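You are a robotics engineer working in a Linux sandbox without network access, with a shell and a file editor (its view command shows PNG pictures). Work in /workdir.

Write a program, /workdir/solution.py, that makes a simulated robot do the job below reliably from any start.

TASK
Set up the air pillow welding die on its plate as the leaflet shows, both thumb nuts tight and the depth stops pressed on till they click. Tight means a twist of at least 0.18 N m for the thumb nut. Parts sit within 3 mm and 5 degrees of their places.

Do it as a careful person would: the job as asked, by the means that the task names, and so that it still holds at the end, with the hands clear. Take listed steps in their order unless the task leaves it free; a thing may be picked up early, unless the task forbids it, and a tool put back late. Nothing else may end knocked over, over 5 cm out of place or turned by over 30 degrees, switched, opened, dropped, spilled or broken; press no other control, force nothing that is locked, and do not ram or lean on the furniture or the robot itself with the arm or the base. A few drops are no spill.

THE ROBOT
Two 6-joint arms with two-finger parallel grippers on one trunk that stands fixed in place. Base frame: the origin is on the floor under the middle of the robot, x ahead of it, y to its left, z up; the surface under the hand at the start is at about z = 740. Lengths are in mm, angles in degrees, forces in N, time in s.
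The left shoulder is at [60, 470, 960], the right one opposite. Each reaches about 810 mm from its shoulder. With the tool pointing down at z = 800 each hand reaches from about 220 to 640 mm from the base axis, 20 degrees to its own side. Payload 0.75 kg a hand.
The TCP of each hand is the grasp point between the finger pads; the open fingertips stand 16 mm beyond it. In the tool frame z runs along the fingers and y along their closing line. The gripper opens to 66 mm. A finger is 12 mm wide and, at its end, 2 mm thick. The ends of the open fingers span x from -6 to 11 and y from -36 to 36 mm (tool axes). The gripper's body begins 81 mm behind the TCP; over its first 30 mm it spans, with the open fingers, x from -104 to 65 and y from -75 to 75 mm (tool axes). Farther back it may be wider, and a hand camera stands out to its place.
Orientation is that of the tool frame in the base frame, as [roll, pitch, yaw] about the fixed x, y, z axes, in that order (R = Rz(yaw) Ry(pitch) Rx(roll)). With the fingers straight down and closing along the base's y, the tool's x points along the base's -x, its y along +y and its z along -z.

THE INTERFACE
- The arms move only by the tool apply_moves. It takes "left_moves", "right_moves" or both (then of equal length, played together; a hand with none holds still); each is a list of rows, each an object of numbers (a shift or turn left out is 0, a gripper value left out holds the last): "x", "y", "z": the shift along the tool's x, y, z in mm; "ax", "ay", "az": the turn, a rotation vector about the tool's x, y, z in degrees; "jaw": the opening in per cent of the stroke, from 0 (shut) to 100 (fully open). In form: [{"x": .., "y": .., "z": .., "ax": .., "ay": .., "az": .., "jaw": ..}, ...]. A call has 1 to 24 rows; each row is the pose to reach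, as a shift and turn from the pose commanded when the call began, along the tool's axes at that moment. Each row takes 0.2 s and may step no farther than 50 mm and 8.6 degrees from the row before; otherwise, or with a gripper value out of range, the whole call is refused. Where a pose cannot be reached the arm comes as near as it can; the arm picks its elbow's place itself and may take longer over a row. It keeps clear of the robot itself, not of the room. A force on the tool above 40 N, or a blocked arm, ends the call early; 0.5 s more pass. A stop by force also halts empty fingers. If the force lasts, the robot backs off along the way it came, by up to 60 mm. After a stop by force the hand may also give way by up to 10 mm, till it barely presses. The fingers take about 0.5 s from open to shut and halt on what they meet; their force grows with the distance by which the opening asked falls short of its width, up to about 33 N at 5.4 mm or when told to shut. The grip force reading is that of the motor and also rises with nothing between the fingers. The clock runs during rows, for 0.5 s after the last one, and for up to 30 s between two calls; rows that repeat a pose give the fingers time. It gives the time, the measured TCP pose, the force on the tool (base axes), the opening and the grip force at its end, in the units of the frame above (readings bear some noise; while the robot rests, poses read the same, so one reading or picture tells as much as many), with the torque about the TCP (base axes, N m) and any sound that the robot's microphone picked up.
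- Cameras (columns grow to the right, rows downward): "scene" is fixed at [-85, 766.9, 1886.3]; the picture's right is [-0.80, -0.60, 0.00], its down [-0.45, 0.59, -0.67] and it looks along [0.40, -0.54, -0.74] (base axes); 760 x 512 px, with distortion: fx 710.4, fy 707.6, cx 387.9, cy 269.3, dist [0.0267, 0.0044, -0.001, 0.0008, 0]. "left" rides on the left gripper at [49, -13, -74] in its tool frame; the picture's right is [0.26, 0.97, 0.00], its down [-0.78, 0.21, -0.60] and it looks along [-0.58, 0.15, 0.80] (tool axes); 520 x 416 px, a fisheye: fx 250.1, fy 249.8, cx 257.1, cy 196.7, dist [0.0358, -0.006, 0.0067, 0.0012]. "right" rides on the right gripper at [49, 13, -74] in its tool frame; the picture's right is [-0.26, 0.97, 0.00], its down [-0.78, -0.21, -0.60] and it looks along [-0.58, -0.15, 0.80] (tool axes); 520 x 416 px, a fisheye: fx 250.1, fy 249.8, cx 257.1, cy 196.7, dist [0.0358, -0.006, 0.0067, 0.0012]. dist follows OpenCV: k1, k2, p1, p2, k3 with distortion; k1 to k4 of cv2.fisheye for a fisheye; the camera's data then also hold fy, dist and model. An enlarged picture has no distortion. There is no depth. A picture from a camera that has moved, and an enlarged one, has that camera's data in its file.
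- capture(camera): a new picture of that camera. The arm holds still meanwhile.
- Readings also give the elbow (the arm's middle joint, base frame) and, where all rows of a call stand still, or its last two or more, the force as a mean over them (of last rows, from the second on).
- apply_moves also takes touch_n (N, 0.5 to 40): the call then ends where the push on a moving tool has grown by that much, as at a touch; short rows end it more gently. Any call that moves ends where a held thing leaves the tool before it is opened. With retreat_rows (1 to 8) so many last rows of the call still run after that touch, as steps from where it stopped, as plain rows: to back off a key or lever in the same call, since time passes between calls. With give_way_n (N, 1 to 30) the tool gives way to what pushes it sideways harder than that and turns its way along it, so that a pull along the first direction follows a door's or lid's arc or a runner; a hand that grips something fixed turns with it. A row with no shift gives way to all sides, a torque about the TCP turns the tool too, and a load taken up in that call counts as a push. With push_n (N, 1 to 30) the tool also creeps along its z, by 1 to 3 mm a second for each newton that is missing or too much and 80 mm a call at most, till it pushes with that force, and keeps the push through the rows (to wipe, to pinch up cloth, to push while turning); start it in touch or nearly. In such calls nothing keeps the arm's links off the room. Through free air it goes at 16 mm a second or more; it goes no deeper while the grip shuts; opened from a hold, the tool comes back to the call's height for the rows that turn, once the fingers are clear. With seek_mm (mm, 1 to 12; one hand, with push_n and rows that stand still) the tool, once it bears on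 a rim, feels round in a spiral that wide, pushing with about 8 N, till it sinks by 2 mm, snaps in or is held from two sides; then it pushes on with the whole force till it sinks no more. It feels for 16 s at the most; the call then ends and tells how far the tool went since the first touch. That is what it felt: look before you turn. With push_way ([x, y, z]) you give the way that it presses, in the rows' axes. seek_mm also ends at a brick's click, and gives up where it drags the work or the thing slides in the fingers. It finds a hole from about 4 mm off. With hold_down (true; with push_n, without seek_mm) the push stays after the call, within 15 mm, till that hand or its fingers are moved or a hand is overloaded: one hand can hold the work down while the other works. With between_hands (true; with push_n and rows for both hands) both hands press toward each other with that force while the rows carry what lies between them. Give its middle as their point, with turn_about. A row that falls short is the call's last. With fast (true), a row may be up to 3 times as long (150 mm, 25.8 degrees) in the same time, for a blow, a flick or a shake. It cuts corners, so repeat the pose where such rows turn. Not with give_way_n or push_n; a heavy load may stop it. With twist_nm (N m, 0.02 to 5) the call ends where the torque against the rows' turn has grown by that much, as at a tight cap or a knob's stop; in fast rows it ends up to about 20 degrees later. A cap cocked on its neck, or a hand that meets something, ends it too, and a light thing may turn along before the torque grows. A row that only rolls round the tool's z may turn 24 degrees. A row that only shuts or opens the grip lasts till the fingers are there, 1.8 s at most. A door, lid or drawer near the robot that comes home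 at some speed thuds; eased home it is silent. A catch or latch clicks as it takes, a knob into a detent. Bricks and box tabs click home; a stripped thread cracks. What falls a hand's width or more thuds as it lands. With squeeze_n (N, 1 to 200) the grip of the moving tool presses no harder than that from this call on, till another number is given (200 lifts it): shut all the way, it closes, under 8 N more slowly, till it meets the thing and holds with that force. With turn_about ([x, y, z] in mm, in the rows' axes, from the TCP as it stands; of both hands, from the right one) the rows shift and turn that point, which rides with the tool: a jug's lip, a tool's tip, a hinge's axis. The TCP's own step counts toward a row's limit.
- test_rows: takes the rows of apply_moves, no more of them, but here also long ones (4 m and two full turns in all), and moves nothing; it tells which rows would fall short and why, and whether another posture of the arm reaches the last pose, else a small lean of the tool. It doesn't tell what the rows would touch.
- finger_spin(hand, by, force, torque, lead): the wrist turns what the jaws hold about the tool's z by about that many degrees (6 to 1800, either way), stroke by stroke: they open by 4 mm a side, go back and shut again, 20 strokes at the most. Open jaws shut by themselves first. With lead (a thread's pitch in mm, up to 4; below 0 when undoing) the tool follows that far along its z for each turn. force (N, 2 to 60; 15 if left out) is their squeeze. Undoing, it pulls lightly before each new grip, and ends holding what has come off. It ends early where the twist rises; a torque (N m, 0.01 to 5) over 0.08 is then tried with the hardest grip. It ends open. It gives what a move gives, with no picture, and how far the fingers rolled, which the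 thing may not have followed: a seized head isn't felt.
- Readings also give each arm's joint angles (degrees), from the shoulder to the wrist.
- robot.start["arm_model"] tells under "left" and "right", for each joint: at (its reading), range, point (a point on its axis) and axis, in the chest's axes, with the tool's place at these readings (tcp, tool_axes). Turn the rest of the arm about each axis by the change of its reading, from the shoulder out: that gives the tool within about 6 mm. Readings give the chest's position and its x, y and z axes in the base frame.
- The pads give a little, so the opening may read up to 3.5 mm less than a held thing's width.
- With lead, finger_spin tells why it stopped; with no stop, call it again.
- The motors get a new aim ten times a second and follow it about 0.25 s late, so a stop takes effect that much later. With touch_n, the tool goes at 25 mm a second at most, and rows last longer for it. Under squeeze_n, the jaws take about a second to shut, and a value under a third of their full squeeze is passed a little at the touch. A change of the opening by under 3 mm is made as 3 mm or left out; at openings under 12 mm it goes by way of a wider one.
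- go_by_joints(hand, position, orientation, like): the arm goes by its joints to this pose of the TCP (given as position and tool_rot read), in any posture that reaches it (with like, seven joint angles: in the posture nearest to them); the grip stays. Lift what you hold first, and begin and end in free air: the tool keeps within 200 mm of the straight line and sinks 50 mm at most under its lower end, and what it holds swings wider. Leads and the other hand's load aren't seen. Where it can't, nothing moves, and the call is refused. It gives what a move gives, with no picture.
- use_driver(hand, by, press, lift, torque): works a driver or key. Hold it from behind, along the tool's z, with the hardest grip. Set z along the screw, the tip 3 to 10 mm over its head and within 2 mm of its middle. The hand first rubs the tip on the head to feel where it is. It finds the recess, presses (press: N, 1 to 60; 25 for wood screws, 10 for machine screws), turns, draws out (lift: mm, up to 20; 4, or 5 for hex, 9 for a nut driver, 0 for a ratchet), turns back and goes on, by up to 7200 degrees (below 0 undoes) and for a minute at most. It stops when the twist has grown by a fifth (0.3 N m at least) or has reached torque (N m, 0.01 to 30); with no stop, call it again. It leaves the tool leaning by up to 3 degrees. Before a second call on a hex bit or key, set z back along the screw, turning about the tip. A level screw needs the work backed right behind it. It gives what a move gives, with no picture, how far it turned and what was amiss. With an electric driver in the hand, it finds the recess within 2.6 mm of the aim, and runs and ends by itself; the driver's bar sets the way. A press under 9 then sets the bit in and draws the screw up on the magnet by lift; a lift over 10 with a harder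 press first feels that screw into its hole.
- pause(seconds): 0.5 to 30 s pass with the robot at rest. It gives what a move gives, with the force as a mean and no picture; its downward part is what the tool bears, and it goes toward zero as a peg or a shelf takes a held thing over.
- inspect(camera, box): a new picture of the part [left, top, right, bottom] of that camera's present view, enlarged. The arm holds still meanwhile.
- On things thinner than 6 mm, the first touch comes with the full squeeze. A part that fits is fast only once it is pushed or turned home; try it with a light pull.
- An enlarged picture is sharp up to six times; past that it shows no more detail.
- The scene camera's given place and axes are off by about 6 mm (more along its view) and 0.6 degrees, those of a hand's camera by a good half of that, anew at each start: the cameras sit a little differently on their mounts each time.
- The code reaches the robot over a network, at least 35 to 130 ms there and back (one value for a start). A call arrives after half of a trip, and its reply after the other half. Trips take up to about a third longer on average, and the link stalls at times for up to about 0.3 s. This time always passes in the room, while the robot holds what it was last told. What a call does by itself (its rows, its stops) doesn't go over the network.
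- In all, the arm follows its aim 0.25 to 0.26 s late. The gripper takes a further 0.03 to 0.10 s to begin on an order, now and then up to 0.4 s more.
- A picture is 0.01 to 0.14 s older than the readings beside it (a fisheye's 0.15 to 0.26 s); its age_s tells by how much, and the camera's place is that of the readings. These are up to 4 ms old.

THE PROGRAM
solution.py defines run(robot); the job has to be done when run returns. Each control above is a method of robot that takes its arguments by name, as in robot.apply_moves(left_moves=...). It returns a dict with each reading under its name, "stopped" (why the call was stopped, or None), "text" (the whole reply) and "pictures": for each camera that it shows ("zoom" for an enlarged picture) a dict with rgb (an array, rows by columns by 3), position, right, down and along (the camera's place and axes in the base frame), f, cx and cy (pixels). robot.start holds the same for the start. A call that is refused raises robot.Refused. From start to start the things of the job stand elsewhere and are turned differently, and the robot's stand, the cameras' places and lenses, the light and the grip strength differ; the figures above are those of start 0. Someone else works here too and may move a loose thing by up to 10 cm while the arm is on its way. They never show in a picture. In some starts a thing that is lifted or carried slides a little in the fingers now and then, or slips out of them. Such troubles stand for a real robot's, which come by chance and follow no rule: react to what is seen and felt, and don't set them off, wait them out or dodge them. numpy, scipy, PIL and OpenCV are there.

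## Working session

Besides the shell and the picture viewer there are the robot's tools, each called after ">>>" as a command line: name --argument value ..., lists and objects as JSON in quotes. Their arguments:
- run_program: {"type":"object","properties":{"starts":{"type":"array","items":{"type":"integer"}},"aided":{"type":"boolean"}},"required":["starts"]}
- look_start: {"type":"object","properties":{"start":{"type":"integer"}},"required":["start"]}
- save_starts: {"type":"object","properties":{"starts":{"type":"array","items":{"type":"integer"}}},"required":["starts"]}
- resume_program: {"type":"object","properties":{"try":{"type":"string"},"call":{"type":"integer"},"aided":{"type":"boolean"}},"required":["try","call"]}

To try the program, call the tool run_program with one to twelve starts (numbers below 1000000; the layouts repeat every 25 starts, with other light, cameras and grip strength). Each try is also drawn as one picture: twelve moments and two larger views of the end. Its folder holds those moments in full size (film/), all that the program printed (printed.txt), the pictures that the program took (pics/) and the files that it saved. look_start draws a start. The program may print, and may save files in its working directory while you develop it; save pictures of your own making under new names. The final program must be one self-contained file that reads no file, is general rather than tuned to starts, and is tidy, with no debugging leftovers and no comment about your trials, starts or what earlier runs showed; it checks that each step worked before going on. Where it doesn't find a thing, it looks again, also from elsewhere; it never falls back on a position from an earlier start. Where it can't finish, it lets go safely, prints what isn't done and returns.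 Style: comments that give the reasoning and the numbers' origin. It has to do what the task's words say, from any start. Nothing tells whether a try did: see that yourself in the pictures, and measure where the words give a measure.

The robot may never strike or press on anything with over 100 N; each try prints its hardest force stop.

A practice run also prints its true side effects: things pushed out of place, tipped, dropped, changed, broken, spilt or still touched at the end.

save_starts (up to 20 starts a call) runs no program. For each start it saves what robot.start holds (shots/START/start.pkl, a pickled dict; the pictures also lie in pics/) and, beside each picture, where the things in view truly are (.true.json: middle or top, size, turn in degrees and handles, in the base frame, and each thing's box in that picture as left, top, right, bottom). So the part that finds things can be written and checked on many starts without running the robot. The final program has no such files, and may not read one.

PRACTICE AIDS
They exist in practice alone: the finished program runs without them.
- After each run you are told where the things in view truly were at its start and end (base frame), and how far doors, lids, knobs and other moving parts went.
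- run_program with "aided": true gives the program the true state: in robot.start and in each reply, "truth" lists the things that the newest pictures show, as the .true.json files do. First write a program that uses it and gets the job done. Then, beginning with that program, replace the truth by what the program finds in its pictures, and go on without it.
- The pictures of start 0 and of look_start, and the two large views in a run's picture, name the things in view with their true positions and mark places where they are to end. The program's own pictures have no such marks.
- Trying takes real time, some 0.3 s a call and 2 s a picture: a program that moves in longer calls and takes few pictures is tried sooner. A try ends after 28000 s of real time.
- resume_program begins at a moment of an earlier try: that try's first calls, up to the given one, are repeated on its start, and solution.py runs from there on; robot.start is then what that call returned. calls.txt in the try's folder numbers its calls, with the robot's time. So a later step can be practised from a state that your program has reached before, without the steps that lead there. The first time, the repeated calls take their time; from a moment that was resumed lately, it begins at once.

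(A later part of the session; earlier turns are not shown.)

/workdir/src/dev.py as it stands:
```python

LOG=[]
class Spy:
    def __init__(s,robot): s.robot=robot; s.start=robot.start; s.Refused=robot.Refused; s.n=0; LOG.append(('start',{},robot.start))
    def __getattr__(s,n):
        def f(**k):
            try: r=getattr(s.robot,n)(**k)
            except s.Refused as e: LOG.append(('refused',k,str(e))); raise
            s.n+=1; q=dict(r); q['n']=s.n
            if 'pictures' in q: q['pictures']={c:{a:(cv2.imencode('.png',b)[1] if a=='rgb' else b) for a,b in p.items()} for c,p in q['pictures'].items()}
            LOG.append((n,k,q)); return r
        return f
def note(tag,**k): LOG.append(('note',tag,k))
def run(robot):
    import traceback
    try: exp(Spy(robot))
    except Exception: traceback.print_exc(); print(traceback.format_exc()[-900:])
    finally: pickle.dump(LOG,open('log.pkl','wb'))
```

```bash
cd /workdir; ls; wc -l src/*; cat mk.sh; cat src/kin.py
```

```text
an1.py
cal.pkl
devlib.py
exp.py
mk.sh
mont.py
pics
runs
shots
solution.py
src
start0
t1.py
t10.py
t11.py
t2.py
t3.py
t4.py
t5.py
t6.py
t7.py
t8.py
t9.py
  220 src/core.py
   18 src/dev.py
   58 src/job1.py
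  145 src/job2.py
   56 src/kin.py
  271 src/vis.py
  768 total
cd /workdir; cat src/kin.py src/vis.py src/core.py $(ls src/job*.py 2>/dev/null) src/dev.py ${1:-exp.py} > solution.py; python -c "import solution"
import numpy as np, cv2, pickle, time
from scipy.spatial.transform import Rotation as Rot

SIDE = {'left': 1, 'right': -1}
TABLE = 740.0
UPPER = np.array([59.55, 300.0]); FORE = 300.0; HAND = 199.7
def rx(a):
    c, s = np.cos(np.radians(a)), np.sin(np.radians(a)); return np.array([[1, 0, 0], [0, c, -s], [0, s, c]])
def ry(a):
    c, s = np.cos(np.radians(a)), np.sin(np.radians(a)); return np.array([[c, 0, s], [0, 1, 0], [-s, 0, c]])
def rz(a):
    c, s = np.cos(np.radians(a)), np.sin(np.radians(a)); return np.array([[c, -s, 0], [s, c, 0], [0, 0, 1]])
def pose(R=np.eye(3), p=(0, 0, 0)):
    T = np.eye(4); T[:3, :3] = R; T[:3, 3] = p; return T
def inv(T):
    return pose(T[:3, :3].T, -T[:3, :3].T @ T[:3, 3])
def rotvec(R):
    return np.degrees(Rot.from_matrix(R).as_rotvec())
def rotm(v):
    return cv2.Rodrigues(np.radians(np.asarray(v, float)))[0]
def wrap(a):
    return (a + 180) % 360 - 180
def fk(h, q):
    """q: six angles (waist, shoulder, elbow, roll, pitch, spin) as read"""
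    s = SIDE[h]
    R = rz(-s * q[0]) @ ry(q[1])
    p = np.array([60, 470 * s, 960.]) + R @ [UPPER[0], 0, UPPER[1]]
    R = R @ ry(q[2] - 90)
    p = p + R[:, 0] * FORE
    R = R @ rx(-s * q[3]) @ ry(q[4]) @ rx(-s * q[5]) @ ry(90)
    return pose(R, p + R[:, 2] * HAND)
def ik(h, T, flip=False):
    s = SIDE[h]
    w = T[:3, 3] - T[:3, 2] * HAND - [60, 470 * s, 960.]
    d = np.linalg.norm(w); L = np.hypot(*UPPER); off = np.degrees(np.arctan2(*UPPER))
    if d >= L + FORE: return None
    az = np.degrees(np.arctan2(w[1], w[0])); el = np.degrees(np.arctan2(w[2], np.hypot(w[0], w[1])))
    bend = np.degrees(np.arccos((d * d - L * L - FORE ** 2) / (2 * L * FORE)))
    up = np.degrees(np.arccos((d * d + L * L - FORE ** 2) / (2 * L * d)))
    q1 = 90 - off - el - up; q2 = bend + off
    M = (rz(az) @ ry(q1 + q2 - 90)).T @ T[:3, :3] @ ry(-90)
    b = np.degrees(np.arccos(np.clip(M[0, 0], -1, 1)))
    a = np.degrees(np.arctan2(M[1, 0], -M[2, 0])); c = np.degrees(np.arctan2(M[0, 1], M[0, 2]))
    if flip: a, b, c = wrap(a + 180), -b, wrap(c + 180)
    return np.array([-s * az, q1, q2, -s * a, b, -s * c])
def read_pose(r, h):
    return pose(Rot.from_euler('xyz', r[h + '_tool_rot'], degrees=True).as_matrix(), r[h + '_position'])
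def read_q(r, h):
    return np.delete(r[h + '_joint angles'], 2)
def tool(az, tilt, over=False):
    """fingers lean toward azimuth az by tilt; over: camera on top"""
    R = rz(az) @ ry(180 - tilt)
    return R @ rz(180) if over else R
def reach(h, T):
    return np.linalg.norm(T[:3, 3] - T[:3, 2] * HAND - [60, 470 * SIDE[h], 960.])
TIP = pose(p=(3.6, 0, 16))
```

```bash
cd /workdir; cat src/vis.py
```

```text
from scipy.spatial import ConvexHull
from scipy.special import expit

# ---------------------------------------------------------------- shapes
class Piece:
    """A convex lump of one colour: its planes (for rays) and edges (for outlines)."""
    def __init__(self, points, colour, hole=False):
        self.points, self.colour, self.hole = np.array(points, float), colour, hole
        hull = ConvexHull(self.points)
        self.planes, face = np.unique(np.round(hull.equations, 4) + 0.0, axis=0, return_inverse=True)
        face = face.ravel()
        edges = [(s[k - 1], s[k - 2], face[i], face[j])
                 for i, s in enumerate(hull.simplices) for k, j in enumerate(hull.neighbors[i])
                 if j > i and face[i] != face[j]]
        self.edges = np.array(edges)
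        self.middle = (self.points.min(0) + self.points.max(0)) / 2
        self.radius = np.linalg.norm(self.points - self.middle, axis=1).max()


def box(x0, x1, y0, y1, z0, z1, colour, bevel=0.0):
    lo, hi = np.minimum([x0, y0, z0], [x1, y1, z1]), np.maximum([x0, y0, z0], [x1, y1, z1])
    signs = np.array([[i, j, k] for i in (-1, 1) for j in (-1, 1) for k in (-1, 1)])
    return Piece([(lo + hi) / 2 + s * ((hi - lo) / 2 - bevel * (1 - e)) for s in signs for e in np.eye(3)], colour)


def peg(x, y, r, z0, z1, colour, top=0.0, foot=0.0, hole=False):
    a = np.radians(np.arange(0, 360, 10))
    rings = [(r - foot, z0), (r, z0 + foot), (r, z1 - top), (r - top, z1)]
    return Piece([(x + q * np.cos(t), y + q * np.sin(t), z) for q, z in rings for t in a], colour, hole)


def arc_wall(x, y, r0, r1, z0, z1, n=9):
    a = np.radians(np.linspace(0, 90, n + 1))
    return [Piece([(x + r * np.cos(t), y + r * np.sin(t), z) for r in (r0, r1) for t in a[i:i + 2] for z in (z0, z1)],
                  'brass') for i in range(n)]


def rule(half):
    return [box(-half, half, -8, 8, 0, 8, 'brass', 0.8), box(-half, half, -3, 3, 6, 34, 'brass', 0.6)]


def finger(side):
    """One finger in the tip frame at zero opening: a wedge whose face toes in by 6 degrees, and its round root."""
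    wedge = [(5, 0, 0), (-5, 0, 0), (5, 1.5, 0), (-5, 1.5, 0),
             (19.9, 5, -50), (-23, 5, -50), (14.6, 24.3, -50), (-23, 24.3, -50)]
    root = [(x, y, z) for x in (-23, 14) for y, z in ((5, -50), (24, -50), (31, -56), (34, -66), (30, -88), (9, -88))]
    return [Piece([(x, side * y, z) for x, y, z in part], 'dark') for part in (wedge, root)]


FINGERS = {side: finger(side) for side in (-1, 1)}
# The rest of the hand in the tip frame: the fingers' rail, the camera in use, and the block opposite to it.
HAND_BODY = [box(-24, 18, -75, 75, -118, -90, 'dark'), box(32, 60, -26, 26, -110, -86, 'dark'),
             box(-124, -20, -27, 27, -152, -106, 'dark'), box(-30, 30, -40, 40, -230, -116, 'dark')]
SHAPES = {
    'corner': [box(-17, 17, -17, 17, 0, 8, 'brass', 0.8)] + arc_wall(-17, -17, 23, 29, 6, 34),
    'long': rule(103),
    'short': rule(48),
    'ring': [peg(0, 0, 15, 0, 26, 'brass', 0.6, 0.6)],
    'button': [peg(0, 0, 9, 0, 26, 'brass', 0.6, 0.6)],
    'bar': [box(-71, 71, -10, 10, 0, 10, 'blue', 0.3)],
    'nut': [peg(0, 0, 13, 0, 14, 'red', 1, 1)],
    'stop': [peg(0, 0, 9, 0, 24, 'pale', 0.8, 0.8)],
    'plate': [box(-99, 99, -171, 171, 0, 8, 'pale')]
             + [box(84 * s, 99.8 * s, -171.8, 171.8, 7, 16, 'pale') for s in (-1, 1)]
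             + [box(-90, 90, 139 * s, 171.8 * s, 7, 16, 'pale') for s in (-1, 1)]
             + [box(99.8 * s, 100 * s, -172, 172, 0, 15.8, 'green') for s in (-1, 1)]
             + [box(-100, 100, 171.8 * s, 172 * s, 0, 15.8, 'green') for s in (-1, 1)]
             + [box(-66, 66, -103, 103, 7, 16, 'pale'), box(-48, 48, -121, 121, 7, 16, 'pale')]
             + [peg(x, y, 3, 15, 24, 'dark', 1.4) for x in (-45, 45) for y in (-55, 55)]
             + [peg(x, 0, 4, 15, 28, 'dark', 1.3) for x in (-42, 0, 42)]
             + [peg(50 * s, 156 * s, 4, 15, 28, 'dark', 1.3) for s in (-1, 1)]
             + [peg(-26, 99, 10.6, 15, 26, 'dark', 1.3)]
             + [peg(0, y, 4, 15, 39, 'pale', 1.2) for y in (-55, 55)],
}


# ---------------------------------------------------------------- pictures
class View:
    """A picture with its lens; `pose` is where the camera is believed to be."""
    def __init__(self, picture, camera_pose=None, mat=None):
        self.rgb = picture['rgb'].astype(np.float32)
        self.f = np.array([picture['f'], picture.get('fy', picture['f'])])
        self.c = np.array([picture['cx'], picture['cy']])
        self.model, self.dist = picture.get('model'), picture.get('dist')
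        axes = np.stack([picture[k] for k in ('right', 'down', 'along')], 1)
        self.given = pose(Rot.from_matrix(axes).as_matrix(), picture['position'])
        self.pose = self.given if camera_pose is None else camera_pose
        self.zoom, self.fingers = self.f[0] / 250, []
        self.gain = np.float32([0.6, 1, 0.85] / (table_colour(self.rgb) if mat is None else mat))

    def project(self, P):
        P = (P - self.pose[:3, 3]) @ self.pose[:3, :3]
        r = np.maximum(np.hypot(P[..., 0], P[..., 1]), 1e-9)
        t = np.minimum(np.arctan2(r, P[..., 2]), 1.4)
        if self.model == 'fisheye':
            t = t * np.polyval([*self.dist[::-1], 1], t * t)
        else:
            t = np.tan(t)
        return self.c + self.f * P[..., :2] * (t / r)[..., None]

    def at(self, uv):
        uv = uv.astype(np.float32)
        return cv2.remap(self.rgb, uv[..., 0], uv[..., 1], cv2.INTER_LINEAR)

    def inside(self, uv, margin=3):
        h, w = self.rgb.shape[:2]
        ok = (uv > margin).all(-1) & (uv[..., 0] < w - 1 - margin) & (uv[..., 1] < h - 1 - margin)
        if self.model == 'fisheye':
            ok &= np.linalg.norm(uv - self.c, axis=-1) < 258
        return ok


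def move(T, P):
    return P @ T[:3, :3].T + T[:3, 3]


def first_hits(eye, rays, bodies):
    """Distance and colour of what each ray from `eye` meets first among bodies (pieces, pose)."""
    depth, colour = np.full(len(rays), np.inf), np.full(len(rays), 'green', dtype=object)
    for pieces, T in bodies:
        o, d = move(inv(T), eye), rays @ T[:3, :3]
        for p in pieces:
            to = p.middle - o
            near = np.flatnonzero(to @ to - np.maximum(d @ to, 0) ** 2 < p.radius ** 2 + 1)
            if p.hole or not len(near):
                continue
            slope = d[near] @ p.planes[:, :3].T
            slope[slope == 0] = 1e-12
            t = -(p.planes[:, :3] @ o + p.planes[:, 3]) / slope
            enter, leave = np.where(slope < 0, t, -np.inf).max(1), np.where(slope > 0, t, np.inf).min(1)
            hit = (enter < leave) & (enter > 0) & (enter < depth[near])
            depth[near[hit]], colour[near[hit]] = enter[hit], p.colour
    return depth, colour


def unit(v):
    return v / np.linalg.norm(v, axis=-1, keepdims=True)


def outline(view, bodies, others=(), spacing=4.0):
    """Visible points where the bodies' colour should end: places, outward normals, colours in and out, body."""
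    eye = view.pose[:3, 3]
    P, N, inner, owner = [], [], [], []
    for b, (pieces, T) in enumerate(bodies):
        o = move(inv(T), eye)
        for p in pieces:
            front = p.planes[:, :3] @ o + p.planes[:, 3] > 0
            e = p.edges[front[p.edges[:, 2]] != front[p.edges[:, 3]]]
            if not len(e):
                continue
            a, along = p.points[e[:, 0]], p.points[e[:, 1]] - p.points[e[:, 0]]
            angle = np.linalg.norm(unit(a + along - o) - unit(a - o), axis=1)
            ends = np.r_[0, np.cumsum(angle)]
            at = np.arange(0.5, ends[-1] * view.f[0] / spacing) * spacing / view.f[0]
            i = np.minimum(np.searchsorted(ends, at) - 1, len(e) - 1)
            q = a[i] + along[i] * ((at - ends[i]) / angle[i])[:, None]
            n = unit(np.cross(along[i], q - o))
            n *= np.sign(((q - p.points.mean(0)) * n).sum(1))[:, None]
            P.append(move(T, q)), N.append(n @ T[:3, :3].T)
            inner += [p.colour] * len(q)
            owner += [(b, pieces.index(p))] * len(q)
    if not P:
        return [np.zeros(0)] * 5
    P, N, inner, owner = np.vstack(P), np.vstack(N), np.array(inner, dtype=object), np.array(owner).reshape(-1, 2)
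    keep = view.inside(view.project(P))
    P, N, inner, owner = P[keep], N[keep], inner[keep], owner[keep]
    far = np.linalg.norm(P - eye, axis=1)
    px = (far / view.f[0])[:, None]
    everything = list(bodies) + list(others)
    d_out, outer = first_hits(eye, unit(P + 1.5 * px * N - eye), everything)
    d_in, seen = first_hits(eye, unit(P - 0.7 * px * N - eye), everything)
    keep = (seen == inner) & (outer != inner) & (d_out > far - 1.5) & (np.isfinite(d_in))
    return P[keep], N[keep], inner[keep], outer[keep], owner[keep]


def table_colour(rgb):
    """Mean colour of the green mat, which serves as the reference for white balance and brightness."""
    c = rgb[::4, ::4].reshape(-1, 3).astype(float)
    mat = c[(c[:, 0] < 0.78 * c[:, 1]) & (c[:, 2] < 1.02 * c[:, 1]) & (c[:, 2] > 0.65 * c[:, 1]) & (c[:, 1] > 50)]
    return np.median(mat, axis=0) if len(mat) > 50 else None


def likeness(c):
    """How much each white-balanced colour (the mat reads 0.6, 1, 0.85) looks like each material, 0 to 1."""
    r, g, b = c[..., 0] + 0.02, c[..., 1] + 0.02, c[..., 2] + 0.02
    v, rg, bg = np.maximum(np.maximum(r, g), b), np.log(r / g), np.log(b / g)
    step = lambda x, at, width: expit((x - at) / width)
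    lit = step(v, 0.3, 0.05)
    red = step(rg, 0.6, 0.08) * step(bg, -0.6, 0.1)
    blue = step(bg, 0.28, 0.05) * step(-rg, 0.3, 0.06)
    brass = step(-bg, 0.4, 0.06) * step(rg, -0.4, 0.06) * (1 - red) * step(v, 0.12, 0.02)
    rest = (1 - red) * (1 - blue) * (1 - brass)
    green = rest * step(-rg, 0.27, 0.05)
    return {'red': red, 'blue': blue, 'brass': brass, 'green': green * step(v, 0.2, 0.04),
            'pale': (rest - green) * step(v, 0.45, 0.08), 'dark': (rest - green * lit) * step(-v, -0.55, 0.08)}


def find_edges(view, P, N, inner, outer, span):
    """Searches `span` px along each outline normal for the step from the inner to the outer colour."""
    uv = view.project(P)
    t = unit(view.project(P + 0.1 * np.cross(N, unit(P - view.pose[:3, 3]))) - uv)
    n = np.stack([t[:, 1], -t[:, 0]], 1)
    n *= np.sign((n * (view.project(P + 0.1 * N) - uv)).sum(1))[:, None]
    s = np.arange(-span - 3, span + 3.1, 0.5)
    line = uv[:, None] + n[:, None] * s[:, None]
    c = sum(view.at(line + k * t[:, None]) for k in (-1, 0, 1)) / 3 * view.gain
    like = likeness(c)
    is_in, is_out = np.zeros(c.shape[:2]), np.zeros(c.shape[:2])
    for name, m in like.items():
        is_in[inner == name], is_out[outer == name] = m[inner == name], m[outer == name]
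    slope = np.linalg.norm(c[:, 2:] - c[:, :-2], axis=2)[:, 4:-4]
    fits = np.clip(is_in[:, 1:-9] - is_in[:, 9:-1], 0, 1) * (0.3 + 0.7 * is_out[:, 9:-1]) * view.inside(line[:, 5:-5])
    s = s[5:-5]
    score = fits * np.sqrt(slope) * np.exp(-0.5 * (s / span) ** 2)
    i = 1 + np.argmax(score[:, 1:-1], axis=1)
    k = np.arange(len(P))
    # The centre of the colour slope around the best step gives the edge to a fraction of a pixel.
    j = np.clip(i[:, None] + np.arange(-3, 4), 0, len(s) - 1)
    w = slope[k[:, None], j] ** 3 + 1e-12
    at = (w * s[j]).sum(1) / w.sum(1)
    # Light spills over into the darker side, by about 0.3 px at a black and white edge.
    inside, outside = c[k, i].sum(1), c[k, i + 10].sum(1)
    at -= 0.4 * (inside - outside) / (inside + outside + 0.1)
    return uv + n * at[:, None], n, fits[k, i] > 0.2


def twist(T):
    return np.r_[T[:3, 3], rotvec(T[:3, :3])]


def untwist(x):
    return pose(rotm(x[3:]), x[:3])


class Fit:
    """Pose of a rigid thing, with its covariance (own axes; mm, degrees) and the share of its outline found."""
    def __init__(self, T, cov, share, count):
        self.T, self.cov, self.share, self.count = T, cov, share, count


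def fit_pose(views, group, T0, sigma, others=(), spans=(12, 6, 3, 2), start=None):
    """Fits a group of (pieces, offset) to the pictures, beginning at T0, which is trusted to `sigma`."""
    T = T0 if start is None else start
    prior = np.diag(1 / np.square(sigma)) if np.ndim(sigma) == 1 else np.linalg.inv(sigma)
    H, res, total = prior, np.zeros(0), 0
    for span in spans:
        seen, total = [], 0
        for view in views:
            P, N, inner, outer, owner = outline(view, [(p, T @ o) for p, o in group], view.fingers + list(others))
            total += len(P)
            if len(P):
                uv, n, ok = find_edges(view, P, N, inner, outer, span * view.zoom ** 0.7)
                seen.append((view, move(inv(T), P[ok]), uv[ok], n[ok]))
        if sum(len(s[1]) for s in seen) < 6:
            return Fit(T, np.linalg.inv(prior), 0.0, 0)
        for scale in (span / 2, span / 3, span / 4, span / 5):
            J, res, w = [], [], []
            for view, Q, uv, n in seen:
                at = view.project(move(T, Q))
                g = np.stack([((view.project(move(T, Q + 0.05 * e)) - at) * n).sum(1) / 0.05 for e in np.eye(3)], 1)
                J.append(np.hstack([g, np.radians(np.cross(Q, g))]))
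                res.append(((at - uv) * n).sum(1))
                w.append(1 / (1 + (res[-1] / (scale * view.zoom ** 0.7)) ** 2) ** 2)
            J, res, w = np.vstack(J), np.concatenate(res), np.concatenate(w)
            # Neighbouring points share their errors, so each counts as if it were good to 1 px only.
            H = J.T @ (w[:, None] * J) + prior
            T = T @ untwist(-np.linalg.solve(H, J.T @ (w * res) + prior @ twist(inv(T0) @ T)))
    good = int((np.abs(res) < 1.2).sum())
    fit = Fit(T, np.linalg.inv(H), good / total, good)
    fit.seen, fit.res, fit.w = seen, res, w  # dev
    return fit
```

```bash
cd /workdir; cat src/core.py
```

```text
# ---------------------------------------------------------------- calibration
class Calibration:
    """Kalman filter over each arm's errors and the plate's place, fed by what the hand cameras see.

    Per arm: six joint offsets, the camera's shift and turn on its mount, and a shift of the shoulder.
    The table top at z = 740 fixes the height and the level of the frame.
    """
    ARM = [1.0, 1.2, 1.2, 2, 2, 2] + [3.5] * 3 + [0.35] * 3 + [4] * 3
    AT = {'left': 0, 'right': 15}

    def __init__(self, start):
        self.x = np.zeros(33)
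        self.P = np.diag(np.square(self.ARM * 2 + [20, 20, 5]))
        self.mount = {h: inv(read_pose(start, h)) @ View(start['pictures'][h], mat=np.ones(3)).given for h in SIDE}

    def errors(self, hand, x=None):
        return (self.x if x is None else x)[self.AT[hand]:][:15]

    def tip(self, hand, q, x=None):
        e = self.errors(hand, x)
        return pose(p=e[12:]) @ fk(hand, q + e[:6]) @ TIP

    def camera_in_tip(self, hand, x=None):
        return inv(TIP) @ self.mount[hand] @ untwist(self.errors(hand, x)[6:12])

    def camera(self, hand, q, x=None):
        return self.tip(hand, q, x) @ self.camera_in_tip(hand, x)

    def joints(self, hand, T):
        """Joint readings at which the tip truly is at T, or None where that is out of reach."""
        e = self.errors(hand)
        q = ik(hand, pose(p=-e[12:]) @ T @ inv(TIP))
        return None if q is None else q - e[:6]

    def plate(self, x=None):
        x = self.x if x is None else x
        return pose(rz(x[32]), (x[30], x[31], TABLE))

    def loosen_plate(self, mm, degrees):
        self.P[30:, 30:] += np.diag(np.square([mm, mm, degrees]))

    def slope(self, model, x):
        back = inv(model(x))
        return np.stack([twist(back @ model(x + 0.01 * e)) / 0.01 for e in np.eye(len(x))], 1)

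    def doubt(self, model, noise):
        """Covariance of the pose that `model` predicts, with the `noise` that no parameter explains."""
        J = self.slope(model, self.x)
        return J @ self.P @ J.T + np.diag(np.square(noise))

    def learn(self, model, noise, seen, cov):
        """Takes in a pose that was fitted with doubt(model, noise) as its prior."""
        x = self.x
        for _ in range(2):
            J = self.slope(model, x)
            S = J @ self.P @ J.T + np.diag(np.square(noise))
            K = self.P @ J.T @ np.linalg.inv(S)
            x = self.x + K @ (twist(inv(model(x)) @ seen) + J @ (x - self.x))
        w, V = np.linalg.eigh(S - cov)
        self.x, self.P = x, self.P - K @ (V * np.maximum(w, 0)) @ V.T @ K.T


# ---------------------------------------------------------------- arms
class Arm:
    """One arm, moved by the true pose of the middle of its fingertips."""
    # Friction lets each joint rest this many degrees to either side of where gravity alone would hold it:
    # PLAY after a long move, SLACK after a short one.
    PLAY = np.array([0.25, 0.72, 0.5, 0.15, 0.15, 0.3])
    SLACK = np.array([0.2, 0.65, 0.32, 0.09, 0.08, 0.22])

    def __init__(self, rig, hand):
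        self.rig, self.hand, self.cal = rig, hand, rig.cal
        self.aim = self.q
        self.mat = self.lens = None
        self.mass = 0.0

    def joints_at(self, T):
        """The pose reading resolves the joints more finely than their own readings do."""
        coarse, fine = read_q(self.rig.reading, self.hand), ik(self.hand, T)
        return coarse if fine is None or np.abs(fine - coarse).max() > 2 else fine

    @property
    def q(self):
        return self.joints_at(read_pose(self.rig.reading, self.hand))

    @property
    def tip(self):
        return self.cal.tip(self.hand, self.q)

    @property
    def width(self):
        return self.rig.reading[self.hand + '_width']

    def sag(self, q):
        """Degrees by which the arm's weight bends shoulder and elbow; it goes with their levers."""
        upper = UPPER @ [np.cos(np.radians(q[1])), np.sin(np.radians(q[1]))]
        fore = FORE * np.cos(np.radians(q[1] + q[2] - 90))
        hand = 100 * np.cos(np.radians(q[1] + q[2] + q[4] - 90))
        return np.array([0, (2.2 * upper + 1.3 * fore + hand) / 700, (1.3 * fore + hand) / 700, 0, 0, 0])

    def send(self, aim):
        T = fk(self.hand, aim)
        reply = self.rig.call('go_by_joints', hand=self.hand, position=T[:3, 3].tolist(),
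                              orientation=Rot.from_matrix(T[:3, :3]).as_euler('xyz', degrees=True).tolist(),
                              like=np.insert(aim, 2, 0).tolist())
        self.aim = aim
        return reply

    def rows(self, aims, jaw=None, **options):
        back, rows = inv(fk(self.hand, self.aim)), []
        for aim in aims:
            rows.append(dict(zip(('x', 'y', 'z', 'ax', 'ay', 'az'), twist(back @ fk(self.hand, aim)).round(3).tolist())))
            if jaw is not None:
                rows[-1]['jaw'] = jaw
        reply = self.rig.call('apply_moves', **{self.hand + '_moves': rows}, **options)
        self.aim = aims[-1]
        return reply

    def go(self, T):
        """Goes to T, aiming beyond it by what sag and friction will take away."""
        goal = self.cal.joints(self.hand, T)
        return self.send(goal - self.sag(goal) + self.PLAY * np.clip((goal - self.q) / 0.3, -1, 1))

    def step(self, T, gain=0.8):
        """A short move towards T: each joint's aim first takes up its slack, then adds most of what is missing."""
        q = self.q
        d = self.cal.joints(self.hand, T) - q
        way = np.sign(d) * (np.abs(d) > 0.03)
        self.send(self.aim + way * np.maximum(self.SLACK + way * (q - self.aim - self.sag(q)), 0) + gain * d)
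        return self.rig.call('pause', seconds=0.5)  # the joints are still coming to rest when a move returns

    def miss(self, T, points=np.zeros((1, 3))):
        """How far the worst of some points of the tip frame is from its place: sideways, and too high."""
        d = move(self.tip, points) - move(T, points)
        return np.linalg.norm(d[:, :2], axis=1).max(), d[:, 2].mean()

    def settle(self, T, sideways, height, points=np.zeros((1, 3)), tries=12):
        for _ in range(tries):
            off, high = self.miss(T, points)
            if off < sideways and abs(high) < height:
                return True
            self.step(T)
            sideways *= 1.04
        return False

    def jaws(self, opening, **options):
        return self.rows([self.aim], jaw=float(np.clip(opening / 0.66, 0, 100)), **options)

    def look(self, at=None, size=0):
        """The whole picture, or an enlarged one of `size` mm around the point `at`, with the camera's true pose."""
        if at is None:
            time.sleep(0.3)  # a fisheye's picture is up to 0.26 s old
            picture = self.rig.call('capture', camera=self.hand)['pictures'][self.hand]
            mat = table_colour(picture['rgb'])
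            self.mat, self.lens = self.mat if mat is None else mat, picture
        else:
            whole = View(self.lens, self.cal.camera(self.hand, self.q), self.mat)
            half = np.clip(size * whole.f[0] / np.linalg.norm(at - whole.pose[:3, 3]) / 2, 44, 200)
            u, v = np.clip(whole.project(at), half, np.array(whole.rgb.shape[1::-1]) - half)
            box = [int(u - half), int(v - half), int(u + half), int(v + half)]
            picture = self.rig.call('inspect', camera=self.hand, box=box)['pictures']['zoom']
        view = View(picture, mat=self.mat)
        view.hand, view.width = self.hand, self.width
        view.q = self.joints_at(view.given @ inv(self.cal.mount[self.hand]))
        return self.rig.place(view)


def fingers(tip, width):
    return [(FINGERS[s], tip @ pose(p=(0, s * width / 2, 0))) for s in (-1, 1)]


class Rig:
    def __init__(self, robot):
        self.robot, self.reading = robot, robot.start
        self.cal = Calibration(robot.start)
        self.arms = {h: Arm(self, h) for h in SIDE}

    def call(self, name, **options):
        reply = getattr(self.robot, name)(**options)
        if 'left_position' in reply:
            self.reading = reply
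        return reply

    def place(self, view):
        """Gives a view the pose that the calibration now holds for it."""
        view.tip = self.cal.tip(view.hand, view.q)
        view.pose = view.tip @ self.cal.camera_in_tip(view.hand)
        view.fingers = fingers(view.tip, view.width)
        return view

    def see_fingers(self, view):
        """The fingertips in the picture tell how the camera sits on its mount."""
        model, noise = (lambda x: inv(self.cal.camera_in_tip(view.hand, x))), [0.3, 0.2, 0.3, 0.15, 0.15, 0.15]
        self.place(view)
        group = [(pieces[:1], T) for pieces, T in fingers(np.eye(4), view.width)]
        view.fingers = [(pieces[1:], T) for pieces, T in view.fingers]
        fit = fit_pose([view], group, view.tip, self.cal.doubt(model, noise), spans=(24, 12, 6, 3, 2))
        if fit.share > 0.5:
            self.cal.learn(model, noise, inv(view.pose) @ fit.T, fit.cov)
        return fit

    def see_plate(self, views, group, others=()):
        """Fits the plate, with what is on it, to pictures from one pose and learns from that."""
        first = views[0]
        model = lambda x: inv(self.cal.camera(first.hand, first.q, x)) @ self.cal.plate(x)
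        noise = [0.5, 0.5, 0.6, 0.1, 0.1, 0.1]
        for view in views:
            self.place(view)
        doubt = self.cal.doubt(model, noise)
        spans = (25, 16, 10, 6, 3, 2) if np.trace(doubt[:3, :3]) > 25 else (8, 4, 2, 2)
        fit = fit_pose(views, group, self.cal.plate(), doubt, others, spans)
        if fit.share > 0.5 and fit.count > 40:
            seen = inv(first.pose) @ fit.T
            self.cal.learn(model, noise, seen, fit.cov)
            for view in views:
                self.place(view)
            fit.T = first.pose @ seen
        return fit
```

```bash
cd /workdir; cat src/job1.py src/job2.py
```

```text
# ---------------------------------------------------------------- finding things
CELL = 2.0
ON_TABLE = [8, 8, 0.7, 0.3, 0.3, 12]


def clear_of_fingers(view):
    mask = np.ones(view.rgb.shape[:2], np.uint8)
    for pieces, T in view.fingers:
        for p in pieces:
            a, b = p.points[p.edges[:, 0]], p.points[p.edges[:, 1]]
            uv = view.project(move(T, np.vstack([a + (b - a) * k for k in np.linspace(0, 1, 6)])))
            cv2.fillConvexPoly(mask, cv2.convexHull(uv.astype(np.int32)), 0)
    return cv2.erode(mask, np.ones((7, 7)))


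def votes(views, P):
    """For each material, in how many views each of the points P shows it."""
    total = {}
    for view in views:
        uv = view.project(P).astype(np.float32)
        sample = lambda image: cv2.remap(image.astype(np.float32), uv[..., 0], uv[..., 1], cv2.INTER_LINEAR)
        weight = view.inside(uv) * sample(clear_of_fingers(view)) * (np.linalg.norm(P - view.pose[:3, 3], axis=-1) < 480)
        like = likeness(view.rgb * view.gain)
        like['green'] *= view.rgb[..., 1] * view.gain[1] > 0.45  # the robot's black parts mirror the mat dimly
        for name, image in like.items():
            total[name] = total.get(name, 0) + weight * sample(image)
    return total


def best_views(views, point, count=3):
    """The views that show a point nearest and clear of the fingers."""
    def worth(view):
        uv = view.project(point + np.array([[0, 0, 0], [12, 0, 0], [-12, 0, 0], [0, 12, 0], [0, -12, 0], [0, 0, 20]]))
        uv = uv[view.inside(uv, 8)].astype(int)
        return clear_of_fingers(view)[uv[:, 1], uv[:, 0]].sum() / np.linalg.norm(point - view.pose[:3, 3])
    return sorted(views, key=worth, reverse=True)[:count]


def guesses(colour, centre, length, angle):
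    """Kinds and poses that could make a blob of that colour and length."""
    for kind, pieces in SHAPES.items():
        size = np.ptp(np.vstack([p.points for p in pieces]), axis=0)
        if kind != 'plate' and pieces[0].colour == colour and 0.6 * size[0] - 6 < length < 1.3 * size[0] + 25:
            for turn in range(0, 360, 45) if kind == 'corner' else (0,):
                yield kind, pose(rz(angle + turn), centre)


def identify(views, colour, cells, others):
    """The kind and pose that fit a blob best, or None."""
    (x, y), (a, b), angle = cv2.minAreaRect(cells.astype(np.float32))
    centre = np.array([x, y, TABLE])
    near = best_views(views, centre + [0, 0, 8])
    fits = [(fit_pose(near, [(SHAPES[kind], np.eye(4))], T, ON_TABLE, others, (10, 5, 3, 2)), kind)
            for kind, T in guesses(colour, centre, max(a, b), angle + 90 * (b > a))]
    fits = [(fit, kind) for fit, kind in fits if fit.count > 15]
    return max(fits, key=lambda f: f[0].share) if fits else None


# ---------------------------------------------------------------- planning
def cloud(pieces, step):
    """Points all over the pieces' surface."""
    points = []
    for p in pieces:
        axes = [np.linspace(a, b, int((b - a) / step) + 2) for a, b in zip(p.points.min(0), p.points.max(0))]
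        grid = np.stack(np.meshgrid(*axes), -1).reshape(-1, 3)
        depth = (grid @ p.planes[:, :3].T + p.planes[:, 3]).max(1)
        points += [grid[(depth < 0.01) & (depth > -step)], p.points]
        if len(p.edges) < 40:
            points += [np.linspace(a, b, int(np.linalg.norm(b - a) / step) + 2) for a, b in p.points[p.edges[:, :2]]]
    return np.vstack(points)


CLOUDS = {kind: cloud(pieces, 1.7) for kind, pieces in SHAPES.items()}
FINGER_CLOUD = {s: cloud(FINGERS[s][:1], 3.5) for s in (-1, 1)}
ROOT_CLOUD = {s: cloud(FINGERS[s][1:], 10) for s in (-1, 1)}
BODY_CLOUD = cloud(HAND_BODY, 14)


class Relief:
    """The height of all that stands on the table, also widened by some safety margins."""
    CORNER, SIZE = np.array([100.0, -700.0]), (450, 700)

    def __init__(self, bodies, clutter=None):
        top = np.full(self.SIZE, TABLE, np.float32) if clutter is None else clutter.copy()
        for kind, T in bodies:
            P = move(T, CLOUDS[kind])
            np.maximum.at(top, self.cells(P), P[:, 2].astype(np.float32))
        self.top = {r: cv2.dilate(top, cv2.getStructuringElement(cv2.MORPH_ELLIPSE, (r + 1, r + 1))) for r in (2, 6, 12, 24)}

    @classmethod
    def cells(cls, P):
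        return tuple(np.clip(np.rint((P[..., :2] - cls.CORNER) / CELL).astype(int), 0, np.array(cls.SIZE) - 1).T)

    @classmethod
    def grid(cls):
        return np.stack(np.meshgrid(*map(np.arange, cls.SIZE), indexing='ij'), -1) * CELL + cls.CORNER

    def gap(self, P, margin):
        return (P[:, 2] - self.top[margin][self.cells(P)]).min()


def hand_points(width):
    shift = {s: np.array([0, s * width / 2, 0]) for s in (-1, 1)}
    return (np.vstack([FINGER_CLOUD[s] + shift[s] for s in shift]),
            np.vstack([ROOT_CLOUD[s] + shift[s] for s in shift] + [BODY_CLOUD]))


def lifted(T, height):
    return pose(p=(0, 0, height)) @ T


class Hold:
    """A way to hold a part: the tip's pose in the part's frame, the width there and the opening to come with."""
    def __init__(self, point, azimuth, tilt, width, extra=0.0):
        self.T, self.tilt, self.width, self.extra = pose(tool(azimuth, tilt), point), tilt, width, extra
        self.points = {spare: hand_points(width + spare) for spare in (7, 14)}


TILTS = (0, 8, -8, 16, -16, 24, -24, 32, -32, 38, 44, 50)
# The fingertips reach 12 mm down a part, or to 3 mm over the underside of a low one.
HOLDS = {
    'corner': [Hold((1.4, 1.4, 22), a, t, 6, abs(t) / 8) for a in (135, -45) for t in TILTS[:5]],
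    'long': [Hold((0, 0, 22), 0, t, 6) for t in TILTS],
    'short': [Hold((0, 0, 22), 0, t, 6) for t in TILTS],
    'ring': [Hold((0, 0, 14), 0, t, 30) for t in TILTS],
    'button': [Hold((0, 0, 14), 0, t, 18) for t in TILTS],
    'stop': [Hold((0, 0, 12), 0, t, 18) for t in TILTS],
    'bar': [Hold((0, 0, 3 + abs(t) / 15), 0, t, 20) for t in TILTS],
    'nut': [Hold((-3.6, 0, 3), 0, 0, 26)] + [Hold((0, 0, 4 + abs(t) / 15), 0, t, 26) for t in TILTS[1:]],
    'plate': [Hold((-92, 0, 11.5), a, t, 16) for a in (90, -90) for t in TILTS[:7]],
}
TURNS = {kind: [pose(rz(a)) for a in range(0, 360, {'corner': 360, 'plate': 360, 'long': 180, 'short': 180, 'bar': 180}.get(kind, 15))]
         for kind in HOLDS}


class Place:
    """Where a part belongs in the plate's frame, and how high over its seat it can first touch anything."""
    def __init__(self, kind, x, y, z, yaw, entry):
        self.kind, self.T, self.entry, self.part = kind, pose(rz(yaw), (x, y, z)), entry, None


def leaflet():
    """The places in the leaflet's order."""
    return ([Place('corner', 66 * i, 121 * j, 8, yaw, 8) for i, j, yaw in ((1, 1, 0), (-1, 1, 90), (-1, -1, 180), (1, -1, -90))]
            + [Place('long', x, 0, 8, 90, 34) for x in (75, -75)]
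            + [Place('short', 0, y, 8, 0, 34) for y in (130, -130)]
            + [Place('ring', -26, 99, 16, 0, 10)]
            + [Place('button', x, 0, 16, 0, 12) for x in (0, 42, -42)]
            + [Place('bar', 0, y, 16, 0, 26) for y in (55, -55)]
            + [Place('nut', 0, y, 26, 0, 13) for y in (55, -55)]
            + [Place('stop', 50 * s, 156 * s, 16, 0, 12) for s in (1, -1)])


def strain(q):
    """How awkward a posture is: a straight elbow or wrist, or a joint near its end."""
    if q is None or q[2] < 32 or q[2] > 170 or not 10 < q[4] < 120 or q[1] > 66 or np.abs(q[[3, 5]]).max() > 165:
        return np.inf
    return max(0, 50 - q[2]) / 12 + max(0, 25 - q[4]) / 8 + max(0, abs(q[5]) - 145) / 10 + abs(q[3]) / 60


class Planner:
    """Rates ways for a hand to stand at a part, among the other things."""
    def __init__(self, cal, relief):
        self.cal, self.relief = cal, relief

    def rate(self, hand, kind, T, hold, spare):
        """The best of the part's like turns for this hold: its cost, and the part's pose in that turn."""
        options = []
        for turn in TURNS[kind]:
            tip = T @ turn @ hold.T
            cost = strain(self.cal.joints(hand, tip))
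            if cost < np.inf:
                options.append((cost + 6 * (1 - tip[2, 2] ** 2), T @ turn, tip))
        best = np.inf, None
        for cost, turned, tip in sorted(options, key=lambda o: o[0]):
            if cost >= best[0]:
                break
            tips, body = (move(tip, P) for P in hold.points[spare])
            if self.relief.gap(tips, 2) < 0.5 or self.relief.gap(body, 6) < 6:
                continue
            cost += 1.0 * (self.relief.gap(tips, 6) < 0.5) + 0.3 * (self.relief.gap(tips, 12) < 0.5)
            cost += 1.0 * (self.relief.gap(body, 12) < 14) + 0.1 * strain(self.cal.joints(hand, lifted(tip, 55)))
            if cost < best[0]:
                best = cost, turned
        return best

    def ways(self, kind, T, spare, holds=None):
        """Cost and pose for each hand and hold that can work on a part at T."""
        rated = {(hand, hold): self.rate(hand, kind, T, hold, spare)
                 for hand, hold in holds or [(hand, hold) for hand in SIDE for hold in HOLDS[kind]]}
        return {key: way for key, way in rated.items() if way[0] < np.inf}


class Carry:
    def __init__(self, cost, hand=None, hold=None, start=None, end=None):
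        self.cost, self.hand, self.hold, self.start, self.end = cost, hand, hold, start, end


def best_carry(takes, puts):
    options = [Carry(takes[k][0] + puts[k][0] + k[1].extra, *k, takes[k][1], puts[k][1]) for k in takes if k in puts]
    return min(options, key=lambda c: c.cost, default=Carry(np.inf))
```

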